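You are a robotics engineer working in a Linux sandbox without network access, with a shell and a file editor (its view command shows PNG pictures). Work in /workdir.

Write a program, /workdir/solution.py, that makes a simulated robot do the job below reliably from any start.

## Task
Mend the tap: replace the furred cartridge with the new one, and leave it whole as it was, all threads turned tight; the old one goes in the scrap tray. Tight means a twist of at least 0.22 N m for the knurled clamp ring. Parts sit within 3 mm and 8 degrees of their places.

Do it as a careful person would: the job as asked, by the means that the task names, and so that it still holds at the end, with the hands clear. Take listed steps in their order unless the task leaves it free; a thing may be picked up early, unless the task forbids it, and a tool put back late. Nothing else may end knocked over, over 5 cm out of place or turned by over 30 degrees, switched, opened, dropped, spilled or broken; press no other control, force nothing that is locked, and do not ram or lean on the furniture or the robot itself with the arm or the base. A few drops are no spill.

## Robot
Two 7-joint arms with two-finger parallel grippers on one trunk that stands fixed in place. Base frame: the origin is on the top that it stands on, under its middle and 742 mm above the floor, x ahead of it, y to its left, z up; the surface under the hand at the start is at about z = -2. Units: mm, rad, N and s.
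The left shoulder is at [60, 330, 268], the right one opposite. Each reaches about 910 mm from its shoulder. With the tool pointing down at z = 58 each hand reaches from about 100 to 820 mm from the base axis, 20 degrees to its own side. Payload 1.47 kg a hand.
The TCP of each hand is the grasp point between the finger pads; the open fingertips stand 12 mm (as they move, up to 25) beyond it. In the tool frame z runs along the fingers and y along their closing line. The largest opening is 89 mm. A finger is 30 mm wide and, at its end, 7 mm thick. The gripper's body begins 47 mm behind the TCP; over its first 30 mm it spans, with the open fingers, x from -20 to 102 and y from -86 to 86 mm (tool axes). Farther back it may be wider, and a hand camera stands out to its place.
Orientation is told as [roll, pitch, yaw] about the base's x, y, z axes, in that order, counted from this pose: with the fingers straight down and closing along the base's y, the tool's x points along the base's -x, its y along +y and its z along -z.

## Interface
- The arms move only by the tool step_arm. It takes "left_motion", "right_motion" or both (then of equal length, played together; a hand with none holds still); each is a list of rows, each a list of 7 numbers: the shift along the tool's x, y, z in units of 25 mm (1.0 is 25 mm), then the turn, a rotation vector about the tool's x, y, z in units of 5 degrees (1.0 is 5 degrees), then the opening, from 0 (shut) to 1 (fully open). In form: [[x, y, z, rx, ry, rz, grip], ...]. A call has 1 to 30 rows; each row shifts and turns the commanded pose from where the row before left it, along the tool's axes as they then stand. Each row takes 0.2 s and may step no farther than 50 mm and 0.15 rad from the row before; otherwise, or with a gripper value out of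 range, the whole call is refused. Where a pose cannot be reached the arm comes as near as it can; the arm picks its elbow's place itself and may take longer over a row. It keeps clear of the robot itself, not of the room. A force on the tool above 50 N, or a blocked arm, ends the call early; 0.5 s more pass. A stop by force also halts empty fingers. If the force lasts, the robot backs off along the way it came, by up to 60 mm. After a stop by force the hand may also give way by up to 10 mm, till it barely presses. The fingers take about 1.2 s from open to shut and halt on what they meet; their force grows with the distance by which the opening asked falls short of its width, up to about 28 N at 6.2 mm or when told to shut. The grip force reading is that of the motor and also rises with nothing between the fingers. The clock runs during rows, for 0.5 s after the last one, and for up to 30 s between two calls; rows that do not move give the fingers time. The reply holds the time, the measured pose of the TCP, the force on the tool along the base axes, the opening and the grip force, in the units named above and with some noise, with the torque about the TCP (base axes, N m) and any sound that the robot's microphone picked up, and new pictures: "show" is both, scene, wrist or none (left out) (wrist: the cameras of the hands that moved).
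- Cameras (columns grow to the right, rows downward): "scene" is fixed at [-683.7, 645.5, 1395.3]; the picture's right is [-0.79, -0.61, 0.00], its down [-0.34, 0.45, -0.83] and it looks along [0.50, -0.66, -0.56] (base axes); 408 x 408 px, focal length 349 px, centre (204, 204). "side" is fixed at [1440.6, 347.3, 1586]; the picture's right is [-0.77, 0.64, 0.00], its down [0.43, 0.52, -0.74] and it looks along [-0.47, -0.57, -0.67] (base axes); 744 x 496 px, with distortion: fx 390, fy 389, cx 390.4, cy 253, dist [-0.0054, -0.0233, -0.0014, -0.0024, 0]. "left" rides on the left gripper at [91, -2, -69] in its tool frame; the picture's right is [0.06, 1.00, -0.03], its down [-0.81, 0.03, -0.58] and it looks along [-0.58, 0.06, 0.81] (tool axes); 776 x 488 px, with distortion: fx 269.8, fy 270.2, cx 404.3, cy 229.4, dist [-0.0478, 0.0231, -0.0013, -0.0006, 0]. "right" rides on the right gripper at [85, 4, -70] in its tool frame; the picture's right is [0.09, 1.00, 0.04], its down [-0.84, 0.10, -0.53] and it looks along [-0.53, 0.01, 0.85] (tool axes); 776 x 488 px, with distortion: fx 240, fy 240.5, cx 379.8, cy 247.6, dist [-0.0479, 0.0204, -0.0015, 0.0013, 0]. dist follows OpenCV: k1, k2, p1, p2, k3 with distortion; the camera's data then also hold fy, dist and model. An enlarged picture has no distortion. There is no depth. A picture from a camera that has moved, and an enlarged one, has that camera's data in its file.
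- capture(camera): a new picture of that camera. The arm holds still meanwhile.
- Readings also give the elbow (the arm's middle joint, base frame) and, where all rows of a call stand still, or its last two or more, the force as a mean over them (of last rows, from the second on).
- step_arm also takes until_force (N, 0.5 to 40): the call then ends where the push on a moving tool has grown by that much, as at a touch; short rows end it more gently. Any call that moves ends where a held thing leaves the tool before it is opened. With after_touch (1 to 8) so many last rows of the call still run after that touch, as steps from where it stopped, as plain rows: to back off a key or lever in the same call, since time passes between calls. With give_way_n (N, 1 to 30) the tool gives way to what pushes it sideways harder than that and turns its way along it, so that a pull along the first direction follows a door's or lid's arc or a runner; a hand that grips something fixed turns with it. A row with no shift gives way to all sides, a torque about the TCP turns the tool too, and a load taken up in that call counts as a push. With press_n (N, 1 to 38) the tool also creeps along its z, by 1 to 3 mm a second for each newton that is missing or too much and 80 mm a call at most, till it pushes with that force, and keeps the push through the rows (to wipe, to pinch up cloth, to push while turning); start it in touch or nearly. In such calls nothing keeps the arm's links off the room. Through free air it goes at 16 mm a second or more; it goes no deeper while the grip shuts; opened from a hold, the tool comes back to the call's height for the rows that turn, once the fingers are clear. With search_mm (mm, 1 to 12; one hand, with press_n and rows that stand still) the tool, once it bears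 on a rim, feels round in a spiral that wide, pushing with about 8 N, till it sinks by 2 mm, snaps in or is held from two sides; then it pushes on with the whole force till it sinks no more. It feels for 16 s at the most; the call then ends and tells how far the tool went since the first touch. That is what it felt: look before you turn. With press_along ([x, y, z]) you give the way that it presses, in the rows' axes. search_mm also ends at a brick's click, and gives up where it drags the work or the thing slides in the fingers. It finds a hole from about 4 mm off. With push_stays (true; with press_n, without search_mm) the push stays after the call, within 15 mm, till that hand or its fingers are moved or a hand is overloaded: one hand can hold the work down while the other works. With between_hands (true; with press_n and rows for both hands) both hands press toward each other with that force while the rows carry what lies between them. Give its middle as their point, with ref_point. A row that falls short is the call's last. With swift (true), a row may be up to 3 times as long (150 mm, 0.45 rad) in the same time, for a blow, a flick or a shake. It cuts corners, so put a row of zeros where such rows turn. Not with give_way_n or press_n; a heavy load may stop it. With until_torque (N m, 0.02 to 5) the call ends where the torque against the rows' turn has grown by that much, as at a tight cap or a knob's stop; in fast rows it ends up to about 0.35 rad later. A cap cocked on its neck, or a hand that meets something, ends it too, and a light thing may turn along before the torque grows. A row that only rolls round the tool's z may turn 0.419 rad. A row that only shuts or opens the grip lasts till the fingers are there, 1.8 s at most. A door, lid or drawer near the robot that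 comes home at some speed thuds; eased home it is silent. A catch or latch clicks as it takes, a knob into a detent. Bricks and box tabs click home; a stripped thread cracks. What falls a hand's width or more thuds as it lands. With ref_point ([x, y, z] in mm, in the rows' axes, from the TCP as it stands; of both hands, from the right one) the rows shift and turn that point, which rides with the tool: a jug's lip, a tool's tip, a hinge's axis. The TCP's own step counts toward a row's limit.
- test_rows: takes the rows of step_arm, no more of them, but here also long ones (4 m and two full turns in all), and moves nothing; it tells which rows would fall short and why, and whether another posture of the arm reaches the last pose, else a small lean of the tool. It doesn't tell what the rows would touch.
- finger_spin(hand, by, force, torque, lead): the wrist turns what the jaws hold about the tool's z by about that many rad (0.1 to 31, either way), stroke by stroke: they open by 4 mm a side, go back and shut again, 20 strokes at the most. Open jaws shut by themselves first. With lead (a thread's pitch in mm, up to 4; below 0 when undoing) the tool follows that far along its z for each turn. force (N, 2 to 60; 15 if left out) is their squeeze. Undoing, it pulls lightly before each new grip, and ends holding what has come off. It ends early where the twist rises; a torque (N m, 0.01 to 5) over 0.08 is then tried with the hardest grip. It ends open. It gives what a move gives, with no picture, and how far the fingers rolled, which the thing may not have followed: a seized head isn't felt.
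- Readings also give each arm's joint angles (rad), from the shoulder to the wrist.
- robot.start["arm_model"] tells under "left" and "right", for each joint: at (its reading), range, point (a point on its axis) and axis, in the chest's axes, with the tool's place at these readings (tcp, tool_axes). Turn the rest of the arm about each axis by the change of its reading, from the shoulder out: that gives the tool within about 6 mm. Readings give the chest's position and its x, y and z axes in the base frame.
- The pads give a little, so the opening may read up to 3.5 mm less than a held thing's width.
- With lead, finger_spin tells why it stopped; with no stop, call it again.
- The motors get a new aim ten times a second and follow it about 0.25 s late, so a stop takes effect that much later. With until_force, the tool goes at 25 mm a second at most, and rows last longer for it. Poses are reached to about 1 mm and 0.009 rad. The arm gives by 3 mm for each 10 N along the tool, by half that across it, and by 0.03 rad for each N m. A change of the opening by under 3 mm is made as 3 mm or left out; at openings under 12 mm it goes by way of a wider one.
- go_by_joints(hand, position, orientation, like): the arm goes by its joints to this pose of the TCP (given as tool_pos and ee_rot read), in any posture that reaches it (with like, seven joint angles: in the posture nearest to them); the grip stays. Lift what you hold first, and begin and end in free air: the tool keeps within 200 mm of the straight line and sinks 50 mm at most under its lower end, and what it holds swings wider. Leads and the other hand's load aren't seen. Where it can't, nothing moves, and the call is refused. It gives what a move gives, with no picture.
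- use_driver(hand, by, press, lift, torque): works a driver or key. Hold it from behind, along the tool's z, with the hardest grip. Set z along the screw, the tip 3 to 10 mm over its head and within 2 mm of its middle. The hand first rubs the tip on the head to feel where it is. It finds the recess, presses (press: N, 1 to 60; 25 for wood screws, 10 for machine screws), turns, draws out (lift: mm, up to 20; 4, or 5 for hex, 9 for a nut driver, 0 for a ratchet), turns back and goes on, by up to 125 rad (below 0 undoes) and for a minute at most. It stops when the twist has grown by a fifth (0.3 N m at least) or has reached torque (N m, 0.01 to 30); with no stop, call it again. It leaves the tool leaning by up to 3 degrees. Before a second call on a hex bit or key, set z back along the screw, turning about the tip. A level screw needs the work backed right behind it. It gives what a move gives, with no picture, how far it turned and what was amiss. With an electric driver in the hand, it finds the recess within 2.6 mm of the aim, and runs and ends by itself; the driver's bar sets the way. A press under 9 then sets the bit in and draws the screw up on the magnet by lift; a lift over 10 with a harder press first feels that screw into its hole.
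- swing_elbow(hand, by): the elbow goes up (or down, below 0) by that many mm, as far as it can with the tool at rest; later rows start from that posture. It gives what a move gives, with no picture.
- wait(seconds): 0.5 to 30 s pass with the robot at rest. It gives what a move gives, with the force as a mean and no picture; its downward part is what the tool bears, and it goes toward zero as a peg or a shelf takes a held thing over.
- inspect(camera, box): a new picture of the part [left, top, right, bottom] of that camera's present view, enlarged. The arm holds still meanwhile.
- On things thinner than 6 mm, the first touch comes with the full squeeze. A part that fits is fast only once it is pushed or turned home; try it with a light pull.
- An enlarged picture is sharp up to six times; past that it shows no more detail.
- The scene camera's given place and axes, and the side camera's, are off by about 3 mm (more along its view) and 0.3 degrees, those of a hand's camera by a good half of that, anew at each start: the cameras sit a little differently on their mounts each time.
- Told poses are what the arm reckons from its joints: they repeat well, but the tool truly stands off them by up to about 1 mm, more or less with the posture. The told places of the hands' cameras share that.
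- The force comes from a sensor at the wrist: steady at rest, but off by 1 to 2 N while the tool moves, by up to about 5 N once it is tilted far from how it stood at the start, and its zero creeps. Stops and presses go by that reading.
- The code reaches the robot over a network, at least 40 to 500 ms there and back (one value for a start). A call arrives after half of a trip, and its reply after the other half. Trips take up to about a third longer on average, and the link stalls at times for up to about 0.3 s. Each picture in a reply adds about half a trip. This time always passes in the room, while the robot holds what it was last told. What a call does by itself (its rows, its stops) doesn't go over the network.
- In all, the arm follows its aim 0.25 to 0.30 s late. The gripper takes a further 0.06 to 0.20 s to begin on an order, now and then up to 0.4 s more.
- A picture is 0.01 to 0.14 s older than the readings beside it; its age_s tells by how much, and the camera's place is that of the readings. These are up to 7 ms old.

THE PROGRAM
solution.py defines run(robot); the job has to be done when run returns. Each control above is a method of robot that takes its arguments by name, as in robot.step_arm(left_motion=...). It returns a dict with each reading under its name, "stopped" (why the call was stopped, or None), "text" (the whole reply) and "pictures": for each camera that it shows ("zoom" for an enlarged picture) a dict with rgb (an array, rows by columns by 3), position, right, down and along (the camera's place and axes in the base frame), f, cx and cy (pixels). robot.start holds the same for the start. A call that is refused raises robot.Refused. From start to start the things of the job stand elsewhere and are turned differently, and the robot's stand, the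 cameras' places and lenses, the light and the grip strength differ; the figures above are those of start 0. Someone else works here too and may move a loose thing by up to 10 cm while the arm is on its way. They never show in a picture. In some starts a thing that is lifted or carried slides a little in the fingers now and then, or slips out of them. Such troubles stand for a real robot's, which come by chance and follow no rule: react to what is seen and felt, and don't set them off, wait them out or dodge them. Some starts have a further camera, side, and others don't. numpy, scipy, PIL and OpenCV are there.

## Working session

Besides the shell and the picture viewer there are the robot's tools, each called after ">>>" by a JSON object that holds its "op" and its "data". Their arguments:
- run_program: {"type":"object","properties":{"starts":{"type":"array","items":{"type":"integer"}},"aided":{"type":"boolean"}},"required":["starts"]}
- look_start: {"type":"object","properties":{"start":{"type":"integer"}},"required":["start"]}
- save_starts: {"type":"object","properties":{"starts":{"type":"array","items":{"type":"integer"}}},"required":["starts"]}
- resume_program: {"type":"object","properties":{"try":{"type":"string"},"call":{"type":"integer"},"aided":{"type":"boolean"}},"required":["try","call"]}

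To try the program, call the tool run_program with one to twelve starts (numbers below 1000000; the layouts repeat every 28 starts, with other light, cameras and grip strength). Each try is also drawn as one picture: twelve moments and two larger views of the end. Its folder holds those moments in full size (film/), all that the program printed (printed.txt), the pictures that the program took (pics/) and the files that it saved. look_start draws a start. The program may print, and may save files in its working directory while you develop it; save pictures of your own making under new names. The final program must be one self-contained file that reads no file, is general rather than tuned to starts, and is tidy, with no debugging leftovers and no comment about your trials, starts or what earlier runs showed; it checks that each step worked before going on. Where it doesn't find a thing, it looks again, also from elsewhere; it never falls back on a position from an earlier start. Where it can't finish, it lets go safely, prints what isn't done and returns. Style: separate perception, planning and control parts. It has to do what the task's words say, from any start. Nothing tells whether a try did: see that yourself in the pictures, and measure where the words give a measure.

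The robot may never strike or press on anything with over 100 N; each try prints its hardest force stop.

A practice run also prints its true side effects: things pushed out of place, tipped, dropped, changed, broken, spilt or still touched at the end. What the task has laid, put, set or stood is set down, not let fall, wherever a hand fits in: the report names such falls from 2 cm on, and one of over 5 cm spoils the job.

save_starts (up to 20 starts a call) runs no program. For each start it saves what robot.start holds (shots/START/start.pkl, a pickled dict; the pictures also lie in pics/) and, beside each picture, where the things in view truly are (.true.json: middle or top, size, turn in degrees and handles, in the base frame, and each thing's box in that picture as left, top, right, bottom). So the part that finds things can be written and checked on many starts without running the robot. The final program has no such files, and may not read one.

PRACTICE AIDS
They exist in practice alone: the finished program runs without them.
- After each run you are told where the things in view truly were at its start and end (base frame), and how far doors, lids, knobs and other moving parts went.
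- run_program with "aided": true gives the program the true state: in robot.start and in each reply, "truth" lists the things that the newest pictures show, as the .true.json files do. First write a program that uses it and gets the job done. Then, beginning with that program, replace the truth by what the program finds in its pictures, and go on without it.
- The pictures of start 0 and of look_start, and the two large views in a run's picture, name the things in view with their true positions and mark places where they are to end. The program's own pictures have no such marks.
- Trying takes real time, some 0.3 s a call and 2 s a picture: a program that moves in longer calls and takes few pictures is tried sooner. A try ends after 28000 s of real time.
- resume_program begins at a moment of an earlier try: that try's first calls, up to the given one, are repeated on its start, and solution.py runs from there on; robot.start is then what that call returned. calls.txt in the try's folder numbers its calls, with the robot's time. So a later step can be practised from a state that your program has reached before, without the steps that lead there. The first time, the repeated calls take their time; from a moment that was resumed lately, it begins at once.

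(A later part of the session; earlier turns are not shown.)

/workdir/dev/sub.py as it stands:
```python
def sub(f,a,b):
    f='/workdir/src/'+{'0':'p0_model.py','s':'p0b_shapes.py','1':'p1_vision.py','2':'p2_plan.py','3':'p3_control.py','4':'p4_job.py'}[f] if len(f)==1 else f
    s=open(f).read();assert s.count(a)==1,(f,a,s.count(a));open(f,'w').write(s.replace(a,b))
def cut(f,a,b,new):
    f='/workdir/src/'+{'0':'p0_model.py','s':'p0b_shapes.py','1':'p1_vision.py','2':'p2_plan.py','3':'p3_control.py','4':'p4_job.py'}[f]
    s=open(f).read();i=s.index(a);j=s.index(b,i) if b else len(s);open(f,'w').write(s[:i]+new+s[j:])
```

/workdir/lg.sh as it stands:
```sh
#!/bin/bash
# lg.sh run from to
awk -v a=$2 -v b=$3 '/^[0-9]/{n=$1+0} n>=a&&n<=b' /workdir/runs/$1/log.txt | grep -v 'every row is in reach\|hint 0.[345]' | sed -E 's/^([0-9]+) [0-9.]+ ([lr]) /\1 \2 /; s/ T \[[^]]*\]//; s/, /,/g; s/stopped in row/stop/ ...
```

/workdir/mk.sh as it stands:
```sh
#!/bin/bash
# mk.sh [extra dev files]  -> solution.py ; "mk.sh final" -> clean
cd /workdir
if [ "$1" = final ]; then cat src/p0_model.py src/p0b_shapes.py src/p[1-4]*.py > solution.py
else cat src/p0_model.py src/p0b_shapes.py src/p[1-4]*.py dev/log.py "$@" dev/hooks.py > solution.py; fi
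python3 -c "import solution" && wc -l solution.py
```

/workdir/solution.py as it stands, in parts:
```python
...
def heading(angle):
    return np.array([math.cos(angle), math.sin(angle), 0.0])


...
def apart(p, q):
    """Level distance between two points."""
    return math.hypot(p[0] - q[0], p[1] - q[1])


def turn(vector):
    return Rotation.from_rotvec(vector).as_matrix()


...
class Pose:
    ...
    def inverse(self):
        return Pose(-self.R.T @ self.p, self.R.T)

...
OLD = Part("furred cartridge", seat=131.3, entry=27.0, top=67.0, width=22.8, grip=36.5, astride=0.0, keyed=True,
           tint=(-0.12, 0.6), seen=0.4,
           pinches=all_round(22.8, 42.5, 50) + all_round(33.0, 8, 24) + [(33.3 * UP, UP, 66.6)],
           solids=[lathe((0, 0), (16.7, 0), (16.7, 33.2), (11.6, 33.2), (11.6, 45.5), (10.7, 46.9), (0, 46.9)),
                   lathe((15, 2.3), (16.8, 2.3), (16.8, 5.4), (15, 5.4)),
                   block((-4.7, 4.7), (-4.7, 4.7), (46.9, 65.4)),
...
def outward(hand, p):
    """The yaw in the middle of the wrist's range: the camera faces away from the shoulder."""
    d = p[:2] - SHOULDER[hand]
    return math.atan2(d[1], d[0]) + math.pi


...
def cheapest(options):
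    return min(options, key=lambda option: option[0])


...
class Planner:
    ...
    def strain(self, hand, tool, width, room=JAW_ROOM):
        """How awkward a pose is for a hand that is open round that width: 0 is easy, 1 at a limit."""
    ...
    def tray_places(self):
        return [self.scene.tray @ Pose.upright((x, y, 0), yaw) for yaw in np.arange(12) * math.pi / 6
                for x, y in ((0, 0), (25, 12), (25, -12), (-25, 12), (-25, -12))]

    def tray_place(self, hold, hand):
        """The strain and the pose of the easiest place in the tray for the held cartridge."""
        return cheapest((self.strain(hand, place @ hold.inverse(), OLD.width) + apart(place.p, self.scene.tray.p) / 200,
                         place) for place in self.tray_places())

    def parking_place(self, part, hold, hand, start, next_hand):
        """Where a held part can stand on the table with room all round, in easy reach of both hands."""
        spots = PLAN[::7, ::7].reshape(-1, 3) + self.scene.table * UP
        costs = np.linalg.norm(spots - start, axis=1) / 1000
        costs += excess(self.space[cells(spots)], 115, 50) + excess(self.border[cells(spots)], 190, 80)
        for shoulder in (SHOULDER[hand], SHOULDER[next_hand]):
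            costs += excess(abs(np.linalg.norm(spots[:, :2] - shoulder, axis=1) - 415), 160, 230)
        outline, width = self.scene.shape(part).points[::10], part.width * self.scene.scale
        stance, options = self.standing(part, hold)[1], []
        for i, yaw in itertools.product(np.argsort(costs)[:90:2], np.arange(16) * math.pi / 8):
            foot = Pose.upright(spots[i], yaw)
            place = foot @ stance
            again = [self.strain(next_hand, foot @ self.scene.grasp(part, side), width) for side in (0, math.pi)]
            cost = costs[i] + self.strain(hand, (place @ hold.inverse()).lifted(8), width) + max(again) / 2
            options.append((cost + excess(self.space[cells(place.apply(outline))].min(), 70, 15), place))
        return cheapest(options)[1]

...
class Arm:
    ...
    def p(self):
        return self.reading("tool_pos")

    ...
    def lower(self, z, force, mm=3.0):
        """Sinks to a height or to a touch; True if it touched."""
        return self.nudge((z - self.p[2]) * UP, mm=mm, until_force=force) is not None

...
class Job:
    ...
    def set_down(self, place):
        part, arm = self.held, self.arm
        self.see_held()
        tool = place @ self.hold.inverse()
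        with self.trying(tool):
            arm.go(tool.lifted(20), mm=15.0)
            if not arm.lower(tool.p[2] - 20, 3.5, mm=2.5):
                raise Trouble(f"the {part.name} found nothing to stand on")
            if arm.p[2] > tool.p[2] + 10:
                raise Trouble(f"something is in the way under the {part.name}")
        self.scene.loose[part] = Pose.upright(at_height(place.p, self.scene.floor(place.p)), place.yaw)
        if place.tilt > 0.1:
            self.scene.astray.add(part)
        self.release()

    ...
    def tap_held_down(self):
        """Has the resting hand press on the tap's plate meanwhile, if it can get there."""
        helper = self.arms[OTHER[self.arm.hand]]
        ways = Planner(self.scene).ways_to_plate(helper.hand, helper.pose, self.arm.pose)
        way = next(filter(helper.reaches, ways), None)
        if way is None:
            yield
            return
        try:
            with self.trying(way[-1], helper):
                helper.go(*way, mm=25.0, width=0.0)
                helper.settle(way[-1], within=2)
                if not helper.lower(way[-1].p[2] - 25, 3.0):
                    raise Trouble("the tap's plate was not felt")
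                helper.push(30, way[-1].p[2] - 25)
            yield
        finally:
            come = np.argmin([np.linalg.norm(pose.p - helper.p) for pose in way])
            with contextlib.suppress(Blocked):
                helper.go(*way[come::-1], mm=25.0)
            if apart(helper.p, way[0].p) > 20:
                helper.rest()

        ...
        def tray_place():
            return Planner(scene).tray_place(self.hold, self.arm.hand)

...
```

>>> {"op": "run_program", "data": {"starts": [400,401,402,403,404,405,406,407,408,409,410,411], "aided": true}}

```text
start 400: the program ran to its end; ended at 931 s after 523 calls; force stops 0; side effects: none; picture: runs/060_start400/film.png
truly, at the start (base frame, mm): mixer tap middle [318.0, -164.0, 85.0], turned -154.0 degrees; new cartridge middle [256.0, 167.0, 44.0], turned 5.0 degrees; tap dome middle [383.0, -131.0, 176.0], turned -154.0 degrees; tap lever middle [345.0, -150.0, 213.0], turned -154.0 degrees; scrap tray top [228.0, 362.0, -1.0], turned -77.0 degrees
truly, at the end (base frame, mm): mixer tap middle [319.0, -164.0, 85.0], turned -154.0 degrees; new cartridge middle [384.0, -130.0, 175.0], turned -155.0 degrees; tap dome middle [384.0, -131.0, 176.0], turned -153.0 degrees; tap lever middle [346.0, -150.0, 213.0], turned -154.0 degrees; furred cartridge middle [225.0, 397.0, 35.0], turned -76.0 degrees; scrap tray top [228.0, 362.0, -1.0], turned -77.0 degrees
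[392] The clamp ring is turned tight with 0.45 N m.
[518] The tap is mended.
[523] real 1199 cpu 60

start 401: the program ran to its end; ended at 946 s after 512 calls; force stops 0; side effects: none; picture: runs/060_start401/film.png
truly, at the start (base frame, mm): mixer tap middle [393.0, -197.0, 83.0], turned -87.0 degrees; new cartridge middle [224.0, 92.0, 43.0], turned -7.0 degrees; tap dome middle [389.0, -126.0, 172.0], turned -87.0 degrees; tap lever middle [391.0, -168.0, 208.0], turned -87.0 degrees; scrap tray top [231.0, 290.0, -1.0], turned -84.0 degrees
truly, at the end (base frame, mm): mixer tap middle [393.0, -197.0, 83.0], turned -87.0 degrees; new cartridge middle [389.0, -125.0, 170.0], turned -88.0 degrees; tap dome middle [390.0, -125.0, 172.0], turned -88.0 degrees; tap lever middle [392.0, -167.0, 208.0], turned -87.0 degrees; furred cartridge middle [237.0, 270.0, 35.0], turned -57.0 degrees; scrap tray top [231.0, 290.0, -1.0], turned -84.0 degrees
[393] The clamp ring is turned tight with 0.50 N m.
[507] The tap is mended.
[512] real 1197 cpu 61

start 402: the program ran to its end; ended at 1001 s after 542 calls; force stops 0; side effects: none; picture: runs/060_start402/film.png
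truly, at the start (base frame, mm): mixer tap middle [162.0, -156.0, 82.0], turned -2.0 degrees; new cartridge middle [230.0, 128.0, 45.0], turned 148.0 degrees; tap dome middle [95.0, -154.0, 166.0], turned -2.0 degrees; tap lever middle [134.0, -155.0, 201.0], turned -2.0 degrees; scrap tray top [267.0, 274.0, 4.0], turned -90.0 degrees; cartridge stand middle [229.0, 127.0, 9.0], turned -82.0 degrees
truly, at the end (base frame, mm): mixer tap middle [161.0, -158.0, 82.0], turned -1.0 degrees; new cartridge middle [94.0, -158.0, 165.0], turned -2.0 degrees; tap dome middle [94.0, -156.0, 166.0], turned -1.0 degrees; tap lever middle [133.0, -157.0, 201.0], turned -1.0 degrees; furred cartridge middle [267.0, 282.0, 37.0], turned 31.0 degrees; scrap tray top [267.0, 274.0, 4.0], turned -90.0 degrees
[147] the part left the fingers
[419] The clamp ring is turned tight with 0.52 N m.
[537] The tap is mended.
[542] real 1231 cpu 67

start 403: the program ran to its end; ended at 1141 s after 570 calls; force stops 0; side effects: none; picture: runs/060_start403/film.png
truly, at the start (base frame, mm): mixer tap middle [314.0, -325.0, 81.0], turned -120.0 degrees; new cartridge middle [219.0, 10.0, 41.0], turned -135.0 degrees; tap dome middle [351.0, -263.0, 171.0], turned -120.0 degrees; tap lever middle [330.0, -299.0, 207.0], turned -120.0 degrees; scrap tray top [215.0, 204.0, -3.0], turned -86.0 degrees; cartridge stand middle [219.0, 9.0, 3.0], turned -91.0 degrees
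truly, at the end (base frame, mm): mixer tap middle [314.0, -325.0, 81.0], turned -120.0 degrees; new cartridge middle [349.0, -262.0, 169.0], turned -120.0 degrees; tap dome middle [350.0, -263.0, 171.0], turned 59.0 degrees; tap lever middle [329.0, -299.0, 207.0], turned -120.0 degrees; furred cartridge middle [218.0, 189.0, 33.0], turned 3.0 degrees; scrap tray top [215.0, 204.0, -3.0], turned -86.0 degrees
[98] the part left the fingers
[110] found dome tilt 0 z -0
[286] the part left the fingers
[298] found new cartridge tilt 0 z 1
[449] The clamp ring is turned tight with 0.70 N m.
[565] The tap is mended.
[570] real 1426 cpu 143

start 404: the program ran to its end; ended at 1043 s after 569 calls; force stops 0; side effects: none; picture: runs/060_start404/film.png
truly, at the start (base frame, mm): mixer tap middle [384.0, -198.0, 75.0], turned -59.0 degrees; new cartridge middle [127.0, 13.0, 39.0], turned 63.0 degrees; tap dome middle [350.0, -143.0, 156.0], turned -59.0 degrees; tap lever middle [370.0, -175.0, 189.0], turned -59.0 degrees; scrap tray top [35.0, 149.0, -1.0], turned -60.0 degrees; tap leaflet middle [614.0, 26.0, 128.0], turned -52.0 degrees
truly, at the end (base frame, mm): mixer tap middle [383.0, -198.0, 75.0], turned -58.0 degrees; new cartridge middle [348.0, -143.0, 154.0], turned -58.0 degrees; tap dome middle [350.0, -143.0, 156.0], turned -57.0 degrees; tap lever middle [369.0, -175.0, 189.0], turned -59.0 degrees; furred cartridge middle [27.0, 157.0, 32.0], turned -3.0 degrees; scrap tray top [35.0, 149.0, -1.0], turned -60.0 degrees
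[244] the furred cartridge found nothing to stand on
[452] The clamp ring is turned tight with 0.48 N m.
[564] The tap is mended.
[569] real 1404 cpu 71

start 405: the program ran to its end; ended at 883 s after 479 calls; force stops 0; side effects: none; picture: runs/060_start405/film.png
truly, at the start (base frame, mm): mixer tap middle [303.0, -212.0, 79.0], turned -130.0 degrees; new cartridge middle [218.0, 42.0, 39.0], turned -160.0 degrees; tap dome middle [349.0, -157.0, 168.0], turned -130.0 degrees; tap lever middle [322.0, -189.0, 205.0], turned -130.0 degrees; scrap tray top [215.0, 221.0, -4.0], turned -80.0 degrees
truly, at the end (base frame, mm): mixer tap middle [303.0, -211.0, 79.0], turned -130.0 degrees; new cartridge middle [348.0, -156.0, 167.0], turned -129.0 degrees; tap dome middle [349.0, -156.0, 168.0], turned -132.0 degrees; tap lever middle [322.0, -189.0, 205.0], turned -129.0 degrees; furred cartridge middle [226.0, 209.0, 31.0], turned -109.0 degrees; scrap tray top [215.0, 221.0, -4.0], turned -80.0 degrees
[360] The clamp ring is turned tight with 0.65 N m.
[474] The tap is mended.
[479] real 1092 cpu 58

start 406: the program ran to its end; ended at 1034 s after 559 calls; force stops 0; side effects: none; picture: runs/060_start406/film.png
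truly, at the start (base frame, mm): mixer tap middle [277.0, 462.0, 79.0], turned 62.0 degrees; new cartridge middle [219.0, 10.0, 41.0], turned 69.0 degrees; tap dome middle [244.0, 402.0, 163.0], turned 62.0 degrees; tap lever middle [263.0, 437.0, 198.0], turned 62.0 degrees; scrap tray top [197.0, -183.0, -1.0], turned 91.0 degrees; cartridge stand middle [218.0, 11.0, 5.0], turned 59.0 degrees
truly, at the end (base frame, mm): mixer tap middle [276.0, 460.0, 79.0], turned 61.0 degrees; new cartridge middle [245.0, 400.0, 162.0], turned 61.0 degrees; tap dome middle [243.0, 401.0, 163.0], turned 62.0 degrees; tap lever middle [263.0, 435.0, 198.0], turned 61.0 degrees; furred cartridge middle [206.0, -172.0, 33.0], turned -2.0 degrees; scrap tray top [197.0, -183.0, -1.0], turned 91.0 degrees
[437] The clamp ring is turned tight with 0.55 N m.
[554] The tap is mended.
[559] real 1293 cpu 66

start 407: the program ran to its end; ended at 894 s after 506 calls; force stops 0; side effects: none; picture: runs/060_start407/film.png
truly, at the start (base frame, mm): mixer tap middle [270.0, -177.0, 88.0], turned -82.0 degrees; new cartridge middle [192.0, 167.0, 46.0], turned 42.0 degrees; tap dome middle [260.0, -103.0, 181.0], turned -82.0 degrees; tap lever middle [266.0, -146.0, 220.0], turned -82.0 degrees; scrap tray top [199.0, 339.0, -1.0], turned -108.0 degrees
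truly, at the end (base frame, mm): mixer tap middle [270.0, -176.0, 88.0], turned -82.0 degrees; new cartridge middle [258.0, -102.0, 180.0], turned -82.0 degrees; tap dome middle [259.0, -102.0, 181.0], turned -81.0 degrees; tap lever middle [265.0, -146.0, 220.0], turned -83.0 degrees; scrap tray top [199.0, 339.0, -1.0], turned -108.0 degrees
[390] The clamp ring is turned tight with 0.48 N m.
[501] The tap is mended.
[506] real 1118 cpu 63

start 408: the program ran to its end; ended at 1075 s after 572 calls; force stops 1, the hardest at 50 N; side effects: none; picture: runs/060_start408/film.png
truly, at the start (base frame, mm): mixer tap middle [297.0, -174.0, 78.0], turned -85.0 degrees; new cartridge middle [244.0, 312.0, 40.0], turned -27.0 degrees; tap dome middle [291.0, -107.0, 162.0], turned -85.0 degrees; tap lever middle [295.0, -146.0, 196.0], turned -85.0 degrees; scrap tray top [240.0, 465.0, -1.0], turned -102.0 degrees; tap leaflet middle [661.0, -43.0, 127.0], turned -94.0 degrees
truly, at the end (base frame, mm): mixer tap middle [297.0, -174.0, 78.0], turned -85.0 degrees; new cartridge middle [289.0, -107.0, 161.0], turned -85.0 degrees; tap dome middle [291.0, -107.0, 162.0], turned -84.0 degrees; tap lever middle [294.0, -146.0, 196.0], turned -85.0 degrees; furred cartridge middle [231.0, 450.0, 32.0], turned 15.0 degrees; scrap tray top [240.0, 465.0, -1.0], turned -102.0 degrees
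[446] The clamp ring is turned tight with 0.53 N m.
[567] The tap is mended.
[572] real 1384 cpu 61

start 409: the program ran to its end; ended at 974 s after 495 calls; force stops 0; side effects: none; picture: runs/060_start409/film.png
truly, at the start (base frame, mm): mixer tap middle [322.0, -232.0, 85.0], turned -73.0 degrees; new cartridge middle [204.0, 10.0, 46.0], turned -6.0 degrees; tap dome middle [302.0, -165.0, 172.0], turned -73.0 degrees; tap lever middle [314.0, -204.0, 208.0], turned -73.0 degrees; scrap tray top [228.0, 214.0, 3.0], turned -109.0 degrees; cartridge stand middle [205.0, 11.0, 9.0], turned -109.0 degrees
truly, at the end (base frame, mm): mixer tap middle [322.0, -232.0, 85.0], turned -73.0 degrees; new cartridge middle [300.0, -166.0, 171.0], turned -74.0 degrees; tap dome middle [302.0, -165.0, 172.0], turned -74.0 degrees; tap lever middle [313.0, -204.0, 208.0], turned -73.0 degrees; furred cartridge middle [227.0, 201.0, 38.0], turned -54.0 degrees; scrap tray top [228.0, 214.0, 3.0], turned -109.0 degrees
[381] The clamp ring is turned tight with 0.53 N m.
[490] The tap is mended.
[495] real 1216 cpu 58

start 410: the program ran to its end; ended at 861 s after 501 calls; force stops 0; side effects: none; picture: runs/060_start410/film.png
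truly, at the start (base frame, mm): mixer tap middle [260.0, 172.0, 74.0], turned 92.0 degrees; new cartridge middle [129.0, -27.0, 36.0], turned -175.0 degrees; tap dome middle [262.0, 104.0, 159.0], turned 92.0 degrees; tap lever middle [261.0, 144.0, 194.0], turned 92.0 degrees; scrap tray top [125.0, -170.0, -6.0], turned 91.0 degrees
truly, at the end (base frame, mm): mixer tap middle [259.0, 171.0, 74.0], turned 91.0 degrees; new cartridge middle [262.0, 102.0, 158.0], turned 89.0 degrees; tap dome middle [261.0, 102.0, 159.0], turned 91.0 degrees; tap lever middle [260.0, 142.0, 194.0], turned 91.0 degrees; furred cartridge middle [137.0, -150.0, 29.0], turned 92.0 degrees; scrap tray top [125.0, -170.0, -6.0], turned 91.0 degrees
[382] The clamp ring is turned tight with 0.58 N m.
[496] The tap is mended.
[501] real 1119 cpu 58

start 411: the program ran to its end; ended at 1192 s after 589 calls; force stops 0; side effects: none; picture: runs/060_start411/film.png
truly, at the start (base frame, mm): mixer tap middle [312.0, -367.0, 81.0], turned -24.0 degrees; new cartridge middle [227.0, 50.0, 43.0], turned -105.0 degrees; tap dome middle [251.0, -340.0, 165.0], turned -24.0 degrees; tap lever middle [287.0, -356.0, 199.0], turned -24.0 degrees; scrap tray top [198.0, 224.0, 2.0], turned -55.0 degrees; cartridge stand middle [228.0, 50.0, 7.0], turned -93.0 degrees; tap leaflet middle [647.0, -253.0, 130.0], turned -88.0 degrees
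truly, at the end (base frame, mm): mixer tap middle [311.0, -367.0, 81.0], turned -24.0 degrees; new cartridge middle [249.0, -342.0, 163.0], turned -23.0 degrees; tap dome middle [250.0, -340.0, 165.0], turned -24.0 degrees; tap lever middle [286.0, -356.0, 199.0], turned -24.0 degrees; furred cartridge middle [207.0, 221.0, 36.0], turned -24.0 degrees; scrap tray top [198.0, 224.0, 2.0], turned -55.0 degrees
[243] the furred cartridge found nothing to stand on
[466] The clamp ring is turned tight with 0.46 N m.
[584] The tap is mended.
[589] real 1445 cpu 77
```

```bash
cd /workdir && n=$(grep -E "stopped" runs/060_start408/log.txt | grep -v "as much as was asked" | cut -d' ' -f1 | head -1); grep -E "stopped" runs/060_start408/log.txt | grep -v "as much as was asked" | cut -c1-330; ./lg.sh 060_start408 $((n-6)) $((n+2)) 120; ./lg.sh 060_start411 242 243 120 | head -2;  ./lg.sh 060_start404 243 244 120 | head -2; grep -h "force stop\|above 50\|50 N" runs/0[345]*/log.txt | wc -l
```

```text
324 628.7 l 3 [291.8, -106.7, 218.9] [-0.8, 0.0, 26.9] F [-0.4, 1.1, 1.7] T [0.03, 0.01, 0.0] w 0.0 21.1 el 553 j2.1,0.2,-1.1  stopped in row 3 (left hand): the force on the tool passed its limit at 50 N (the readings are from after the stop); the commanded pose is now the measured one
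426 848.1 l 23 [290.7, -106.9, 176.4] [-0.1, -0.7, 38.1] F [0.5, -1.5, -0.5] T [-0.22, -0.14, -0.22] w 47.2 27.5 el 550 j0.4,0.2,0.7 {'until_torque': 0.15, 'press_n': 4, 'give_way_n': 3} stopped in row 23 (left hand): the torque grew by the amount asked; the commanded pose is now the measured one
514 980.0 l 4 [291.4, -102.9, 232.1] [0.0, -0.6, 119.7] F [-0.1, 0.1, -0.5] T [-0.02, -0.04, -0.01] w 18.8 0.1 el 551 j-0.1,0.2,1.2  stopped in row 4 (left hand): the held thing left the tool; the commanded pose is now the measured one
318 l 3 [292.0,-107.5,218.9] [-0.3,-0.1,26.9] F [-2.6,4.7,18.4] w 0.0 21.5 el 552 j2.1,0.2,-1.1  
319 l 3 [292.0,-107.6,218.9] [-0.3,0.0,26.9] F [-3.5,6.3,22.5] w 0.0 22.2 el 552 j2.1,0.2,-1.1  
320 l 3 [292.1,-107.6,218.9] [-0.6,0.0,26.9] F [-3.7,5.3,27.5] w 0.0 22.2 el 552 j2.1,0.2,-1.1  
321 l 3 [292.1,-107.5,218.9] [-0.7,0.0,26.9] F [-3.1,5.4,31.0] w 0.0 22.5 el 553 j2.1,0.2,-1.1  
322 l 3 [292.1,-107.4,218.9] [-0.8,0.1,26.9] F [-4.5,5.6,34.9] w 0.0 22.1 el 553 j2.1,0.2,-1.1  
323 l 3 [291.7,-107.3,218.8] [-0.9,0.1,26.9] F [-3.1,6.5,34.0] w 0.0 21.8 el 553 j2.1,0.2,-1.1  
324 l 3 [291.8,-106.7,218.9] [-0.8,0.0,26.9] F [-0.4,1.1,1.7] w 0.0 21.1 el 553 j2.1,0.2,-1.1  stop 3 (left hand): the f
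325 l 3 [291.9,-107.1,218.9] [-0.9,0.0,26.9] F [-1.0,2.0,6.3] w 0.0 21.2 el 553 j2.1,0.2,-1.1  
326 l 3 [292.3,-107.8,219.0] [-0.9,0.0,26.9] F [-1.3,3.4,10.0] w 0.0 21.6 el 552 j2.1,0.2,-1.1  
242 l 6 [210.2,212.6,82.4] [-0.1,0.1,153.2] F [-0.3,-0.4,-1.0] w 23.0 28.4 el 481 j0.4,-0.9,0.4  
243 l 18 [210.0,212.2,80.9] [0.0,0.1,153.2] F [-0.1,-0.3,-1.0] w 23.0 27.9 el 481 j0.4,-0.9,0.4 {'until_force': 3.5} 
243 l 6 [19.9,142.5,79.7] [0.1,0.0,-147.7] F [-0.5,0.1,-0.5] w 22.0 28.2 el 484 j1.5,-0.9,0.4  
244 l 18 [19.8,142.2,80.1] [0.2,0.0,-147.7] F [0.1,0.0,-0.5] w 22.0 28.2 el 483 j1.5,-0.9,0.4 {'until_force': 3.5} 
2
```

```bash
cd /workdir && python3 - <<'E'
import sys;sys.path.insert(0,'dev')
from sub import *
cut('2','    def tray_place(self, hold, hand):','    def parking_place(','''    def tray_place(self, hold, hand):
        """The strain and the pose of the easiest place in the tray for the held cartridge.

        It may lean a little away from the shoulder, which leaves the wrist more room.
        """
        tray = self.scene.tray
        leans = [turn(angle * heading(outward(hand, tray.p) - math.pi / 2)) for angle in (0, 0.09)]
        places = [Pose(place.p, lean @ place.R) for place in self.tray_places() for lean in leans]
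        return cheapest((self.strain(hand, place @ hold.inverse(), OLD.width) + apart(place.p, tray.p) / 200
                         + place.tilt, place) for place in places)

''')
E
./mk.sh final && awk 'length>120' solution.py && ./mk.sh
```

```text
2008 solution.py
2097 solution.py
```

>>> {"op": "run_program", "data": {"starts": [412,413,419,420,428,429,432,439], "aided": true}}

```text
start 412: the program ran to its end; ended at 972 s after 539 calls; force stops 0; side effects: none; picture: runs/061_start412/film.png
truly, at the start (base frame, mm): mixer tap middle [270.0, -219.0, 80.0], turned -80.0 degrees; new cartridge middle [162.0, 36.0, 39.0], turned 73.0 degrees; tap dome middle [257.0, -148.0, 170.0], turned -80.0 degrees; tap lever middle [264.0, -189.0, 207.0], turned -80.0 degrees; scrap tray top [182.0, 183.0, -5.0], turned -100.0 degrees; tap leaflet middle [595.0, -262.0, 123.0], turned -91.0 degrees
truly, at the end (base frame, mm): mixer tap middle [270.0, -219.0, 80.0], turned -80.0 degrees; new cartridge middle [255.0, -148.0, 168.0], turned -80.0 degrees; tap dome middle [257.0, -148.0, 170.0], turned -79.0 degrees; tap lever middle [264.0, -189.0, 207.0], turned -80.0 degrees; furred cartridge middle [177.0, 193.0, 31.0], turned -94.0 degrees; scrap tray top [182.0, 183.0, -5.0], turned -100.0 degrees
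[232] the furred cartridge found nothing to stand on
[423] The clamp ring is turned tight with 0.57 N m.
[534] The tap is mended.
[539] real 1117 cpu 67

start 413: the program ran to its end; ended at 983 s after 507 calls; force stops 0; side effects: none; picture: runs/061_start413/film.png
truly, at the start (base frame, mm): mixer tap middle [242.0, -225.0, 76.0], turned -83.0 degrees; new cartridge middle [166.0, 22.0, 38.0], turned -128.0 degrees; tap dome middle [235.0, -156.0, 162.0], turned -83.0 degrees; tap lever middle [239.0, -196.0, 197.0], turned -83.0 degrees; scrap tray top [164.0, 163.0, -4.0], turned -86.0 degrees; tap leaflet middle [550.0, -289.0, 124.0], turned -85.0 degrees
truly, at the end (base frame, mm): mixer tap middle [241.0, -225.0, 76.0], turned -83.0 degrees; new cartridge middle [231.0, -157.0, 161.0], turned -83.0 degrees; tap dome middle [233.0, -157.0, 162.0], turned -83.0 degrees; tap lever middle [237.0, -197.0, 197.0], turned -83.0 degrees; furred cartridge middle [162.0, 171.0, 30.0], turned 66.0 degrees; scrap tray top [164.0, 163.0, -4.0], turned -86.0 degrees
[393] The clamp ring is turned tight with 0.57 N m.
[502] The tap is mended.
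[507] real 1086 cpu 63

start 419: the program ran to its end; ended at 1077 s after 512 calls; force stops 0; side effects: none; picture: runs/061_start419/film.png
truly, at the start (base frame, mm): mixer tap middle [260.0, 179.0, 72.0], turned 85.0 degrees; new cartridge middle [195.0, -197.0, 36.0], turned 85.0 degrees; tap dome middle [254.0, 114.0, 154.0], turned 85.0 degrees; tap lever middle [258.0, 152.0, 187.0], turned 85.0 degrees; scrap tray top [233.0, -338.0, -4.0], turned 78.0 degrees; cartridge stand middle [193.0, -197.0, 1.0], turned 79.0 degrees
truly, at the end (base frame, mm): mixer tap middle [260.0, 179.0, 72.0], turned 85.0 degrees; new cartridge middle [256.0, 114.0, 152.0], turned 85.0 degrees; tap dome middle [254.0, 114.0, 154.0], turned -158.0 degrees; tap lever middle [257.0, 152.0, 187.0], turned 85.0 degrees; furred cartridge middle [243.0, -331.0, 28.0], turned 17.0 degrees; scrap tray top [233.0, -338.0, -4.0], turned 78.0 degrees
[370] The clamp ring is turned tight with 0.50 N m.
[393] the dome is not seen where it was
[407] found dome tilt 1 z -1
[506] The tap is mended.
[511] real 1221 cpu 102

start 420: the program ran to its end; ended at 978 s after 486 calls; force stops 0; side effects: none; picture: runs/061_start420/film.png
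truly, at the start (base frame, mm): mixer tap middle [259.0, -230.0, 80.0], turned -98.0 degrees; new cartridge middle [193.0, 71.0, 43.0], turned 38.0 degrees; tap dome middle [268.0, -163.0, 164.0], turned -98.0 degrees; tap lever middle [263.0, -202.0, 198.0], turned -98.0 degrees; scrap tray top [194.0, 239.0, 2.0], turned -90.0 degrees; tap leaflet middle [626.0, -249.0, 130.0], turned -91.0 degrees
truly, at the end (base frame, mm): mixer tap middle [259.0, -229.0, 80.0], turned -98.0 degrees; new cartridge middle [267.0, -163.0, 163.0], turned -99.0 degrees; tap dome middle [268.0, -163.0, 164.0], turned -99.0 degrees; tap lever middle [263.0, -202.0, 198.0], turned -99.0 degrees; scrap tray top [194.0, 239.0, 2.0], turned -90.0 degrees
[369] The clamp ring is turned tight with 0.59 N m.
[481] The tap is mended.
[486] real 1079 cpu 57

start 428: the program ran to its end; ended at 1167 s after 595 calls; force stops 1, the hardest at 50 N; side effects: none; picture: runs/061_start428/film.png
truly, at the start (base frame, mm): mixer tap middle [318.0, -164.0, 85.0], turned -154.0 degrees; new cartridge middle [256.0, 167.0, 44.0], turned 5.0 degrees; tap dome middle [383.0, -131.0, 176.0], turned -154.0 degrees; tap lever middle [345.0, -150.0, 213.0], turned -154.0 degrees; scrap tray top [228.0, 362.0, -1.0], turned -77.0 degrees
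truly, at the end (base frame, mm): mixer tap middle [318.0, -164.0, 85.0], turned -154.0 degrees; new cartridge middle [383.0, -130.0, 175.0], turned -155.0 degrees; tap dome middle [384.0, -131.0, 176.0], turned -149.0 degrees; tap lever middle [345.0, -150.0, 213.0], turned -154.0 degrees; scrap tray top [228.0, 362.0, -1.0], turned -77.0 degrees
[392] The clamp ring is turned tight with 0.52 N m.
[476] the part left the fingers
[488] found lever tilt 174 z 28
[590] The tap is mended.
[595] real 1274 cpu 98

start 429: the program ran to its end; ended at 1003 s after 555 calls; force stops 1, the hardest at 50 N; side effects: none; picture: runs/061_start429/film.png
truly, at the start (base frame, mm): mixer tap middle [393.0, -197.0, 83.0], turned -87.0 degrees; new cartridge middle [224.0, 92.0, 43.0], turned -7.0 degrees; tap dome middle [389.0, -126.0, 172.0], turned -87.0 degrees; tap lever middle [391.0, -168.0, 208.0], turned -87.0 degrees; scrap tray top [231.0, 290.0, -1.0], turned -84.0 degrees
truly, at the end (base frame, mm): mixer tap middle [392.0, -197.0, 83.0], turned -87.0 degrees; new cartridge middle [387.0, -125.0, 170.0], turned -87.0 degrees; tap dome middle [389.0, -125.0, 172.0], turned -125.0 degrees; tap lever middle [391.0, -167.0, 208.0], turned -87.0 degrees; furred cartridge middle [234.0, 271.0, 35.0], turned -57.0 degrees; scrap tray top [231.0, 290.0, -1.0], turned -84.0 degrees
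[100] the part left the fingers
[130] found dome tilt 0 z 1
[426] The clamp ring is turned tight with 0.56 N m.
[550] The tap is mended.
[555] real 1195 cpu 137

start 432: the program ran to its end; ended at 987 s after 536 calls; force stops 0; side effects: none; picture: runs/061_start432/film.png
truly, at the start (base frame, mm): mixer tap middle [384.0, -198.0, 75.0], turned -59.0 degrees; new cartridge middle [127.0, 13.0, 39.0], turned 63.0 degrees; tap dome middle [350.0, -143.0, 156.0], turned -59.0 degrees; tap lever middle [370.0, -175.0, 189.0], turned -59.0 degrees; scrap tray top [35.0, 149.0, -1.0], turned -60.0 degrees; tap leaflet middle [614.0, 26.0, 128.0], turned -52.0 degrees; cartridge stand middle [126.0, 14.0, 4.0], turned -57.0 degrees
truly, at the end (base frame, mm): mixer tap middle [384.0, -198.0, 75.0], turned -59.0 degrees; new cartridge middle [350.0, -144.0, 154.0], turned -58.0 degrees; tap dome middle [351.0, -143.0, 156.0], turned -149.0 degrees; tap lever middle [371.0, -175.0, 189.0], turned -58.0 degrees; furred cartridge middle [47.0, 140.0, 32.0], turned 36.0 degrees; scrap tray top [35.0, 149.0, -1.0], turned -60.0 degrees
[393] The clamp ring is turned tight with 0.47 N m.
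[420] the jaws did not reach the dome
[434] found dome tilt 0 z 0
[531] The tap is mended.
[536] real 1167 cpu 100

start 439: the program ran to its end; ended at 1051 s after 521 calls; force stops 0; side effects: none; picture: runs/061_start439/film.png
truly, at the start (base frame, mm): mixer tap middle [312.0, -367.0, 81.0], turned -24.0 degrees; new cartridge middle [227.0, 50.0, 43.0], turned -105.0 degrees; tap dome middle [251.0, -340.0, 165.0], turned -24.0 degrees; tap lever middle [287.0, -356.0, 199.0], turned -24.0 degrees; scrap tray top [198.0, 224.0, 2.0], turned -55.0 degrees; cartridge stand middle [228.0, 50.0, 7.0], turned -93.0 degrees; tap leaflet middle [647.0, -253.0, 130.0], turned -88.0 degrees
truly, at the end (base frame, mm): mixer tap middle [311.0, -367.0, 81.0], turned -24.0 degrees; new cartridge middle [249.0, -341.0, 163.0], turned -24.0 degrees; tap dome middle [250.0, -340.0, 165.0], turned -25.0 degrees; tap lever middle [286.0, -355.0, 199.0], turned -24.0 degrees; furred cartridge middle [213.0, 211.0, 36.0], turned 28.0 degrees; scrap tray top [198.0, 224.0, 2.0], turned -55.0 degrees
[411] The clamp ring is turned tight with 0.47 N m.
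[516] The tap is mended.
[521] real 1142 cpu 63
```

```bash
cd /workdir && ./lg.sh 061_start412 231 232 120 | head -2; for r in 428 429; do n=$(grep "passed its limit" runs/061_start$r/log.txt | cut -d' ' -f1 | head -1); awk -v n=$n '/^# >/{t=$0} $1==n{print t; exit}' runs/061_start$r/log.txt; ./lg.sh 061_start$r $((n-2)) $n 110; done; grep -l "passed its limit" runs/0[2-6]*/log.txt | tr '\n' ' '; python3 /tmp/st.py >/dev/null; for r in 413 419 420 428 429 432 439; do awk '/> set_down furred/{f=1} f&&/until_force/{l=$0;f=0} END{print l}' runs/061_start$r/log.txt | cut -c1-62; done
```

```text
231 l 7 [179.2,192.5,76.2] [0.7,-2.5,123.3] F [-0.9,0.2,-0.8] w 24.5 28.2 el 491 j0.6,-0.9,0.4  
232 l 18 [179.2,192.5,74.0] [0.7,-2.5,123.3] F [-0.6,0.2,-0.9] w 24.5 28.1 el 490 j0.6,-0.9,0.4 {'until_force': 3.5} 
# > pull furred cartridge
200 r 14 [333.5,-224.4,97.7] [-3.8,-28.2,97.9] F [-0.1,-0.7,-0.2] w 0.0 23.1 el 560 j-0.0,-0.4,0.1  
201 r 3 [332.6,-223.2,98.7] [-3.9,-28.2,97.9] F [0.2,-0.7,0.1] w 0.0 23.2 el 558 j-0.0,-0.4,0.1  
202 r 11 [332.9,-223.6,88.5] [-3.7,-28.2,97.8] F [-0.6,-0.2,1.0] w 0.0 0.7 el 561 j0.0,-0.3,0.1 {'until_force'
# > pull furred cartridge
225 r 27 [322.0,-215.5,95.2] [28.4,5.2,-32.0] F [-0.2,-0.2,0.0] w 0.0 17.6 el 521 j0.7,-0.7,-0.7  
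226 r 3 [321.2,-214.7,95.4] [28.0,5.2,-32.0] F [-0.3,-0.1,0.1] w 0.0 17.7 el 521 j0.7,-0.7,-0.7  
227 r 11 [321.0,-215.3,83.4] [27.9,5.1,-32.0] F [-1.2,-0.2,3.0] w 0.0 0.1 el 526 j0.8,-0.6,-0.8 {'until_force'
runs/022_start9/log.txt runs/025_start16/log.txt runs/025_start9/log.txt runs/045_start373/log.txt runs/060_start408/log.txt runs/061_start428/log.txt runs/061_start429/log.txt 239 495.2 l 18 [161.8, 169.7, 60.1] [-0.5, -4.6, 129.2] F [0.1
214 480.6 r 18 [245.7, -329.9, 57.6] [0.2, -5.1, 180.0] F [0.3
213 466.6 l 18 [203.7, 219.8, 64.5] [-0.2, -2.6, 147.9] F [-0.
234 486.1 l 18 [237.0, 378.5, 65.0] [-0.9, -2.6, -160.6] F [0.
251 530.3 l 18 [240.5, 271.0, 65.4] [1.1, -2.4, 156.4] F [0.0,
221 438.6 l 18 [45.6, 136.1, 60.4] [-4.5, 5.4, -150.9] F [0.0,
241 516.9 l 18 [213.5, 210.0, 63.6] [-0.9, -5.1, 152.4] F [0.3
```

```bash
cd /workdir && grep "passed its limit" runs/061_start42[89]/log.txt runs/045_start373/log.txt | sed 's/.*{/{/' | cut -c1-260; ./lg.sh 061_start428 203 206 100; python3 - <<'E'
import sys;sys.path.insert(0,'dev')
from sub import *
sub('2',"for angle in (0, 0.09)]","for angle in (0, 0.08, 0.16)]")
sub('2',"+ place.tilt, place)","+ place.tilt / 2, place)")
sub('4',"        if place.tilt > 0.1:\n","        if place.tilt > 0.2:\n")
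sub('4',"helper.lower(way[-1].p[2] - 25, 3.0):","helper.lower(way[-1].p[2] - 25, 3.0, mm=1.5):")
E
./mk.sh final && awk 'length>120' solution.py; cp solution.py dev/final_062.py; cp -r src src_v9
```

```text
{'until_force': 3.0} stopped in row 6 (right hand): the force on the tool passed its limit at 50 N (the readings are from after the stop); the commanded pose is now the measured one
{'until_force': 3.0} stopped in row 7 (right hand): the force on the tool passed its limit at 50 N (the readings are from after the stop); the commanded pose is now the measured one
{'until_force': 3.5} stopped in row 5 (left hand): the force on the tool passed its limit at 50 N (the readings are from after the stop); the commanded pose is now the measured one
203 r 3 [333.3,-223.8,88.5] [-3.7,-28.3,97.8] F [-3.8,0.2,9.7] w 0.3 1.0 el 560 j0.0,-0.3,0.1  
204 r 3 [333.3,-223.7,88.5] [-3.7,-28.2,97.8] F [-4.8,-0.8,14.8] w 0.3 1.0 el 560 j0.0,-0.3,0.1  
205 r 3 [333.2,-223.8,88.8] [-3.6,-28.3,97.7] F [-8.5,-0.3,23.8] w 0.8 1.8 el 561 j0.0,-0.3,0.1  
206 r 3 [333.0,-223.8,88.8] [-3.8,-28.3,97.8] F [-8.7,1.3,28.4] w 0.3 1.5 el 561 j0.0,-0.3,0.1  
2008 solution.py
```

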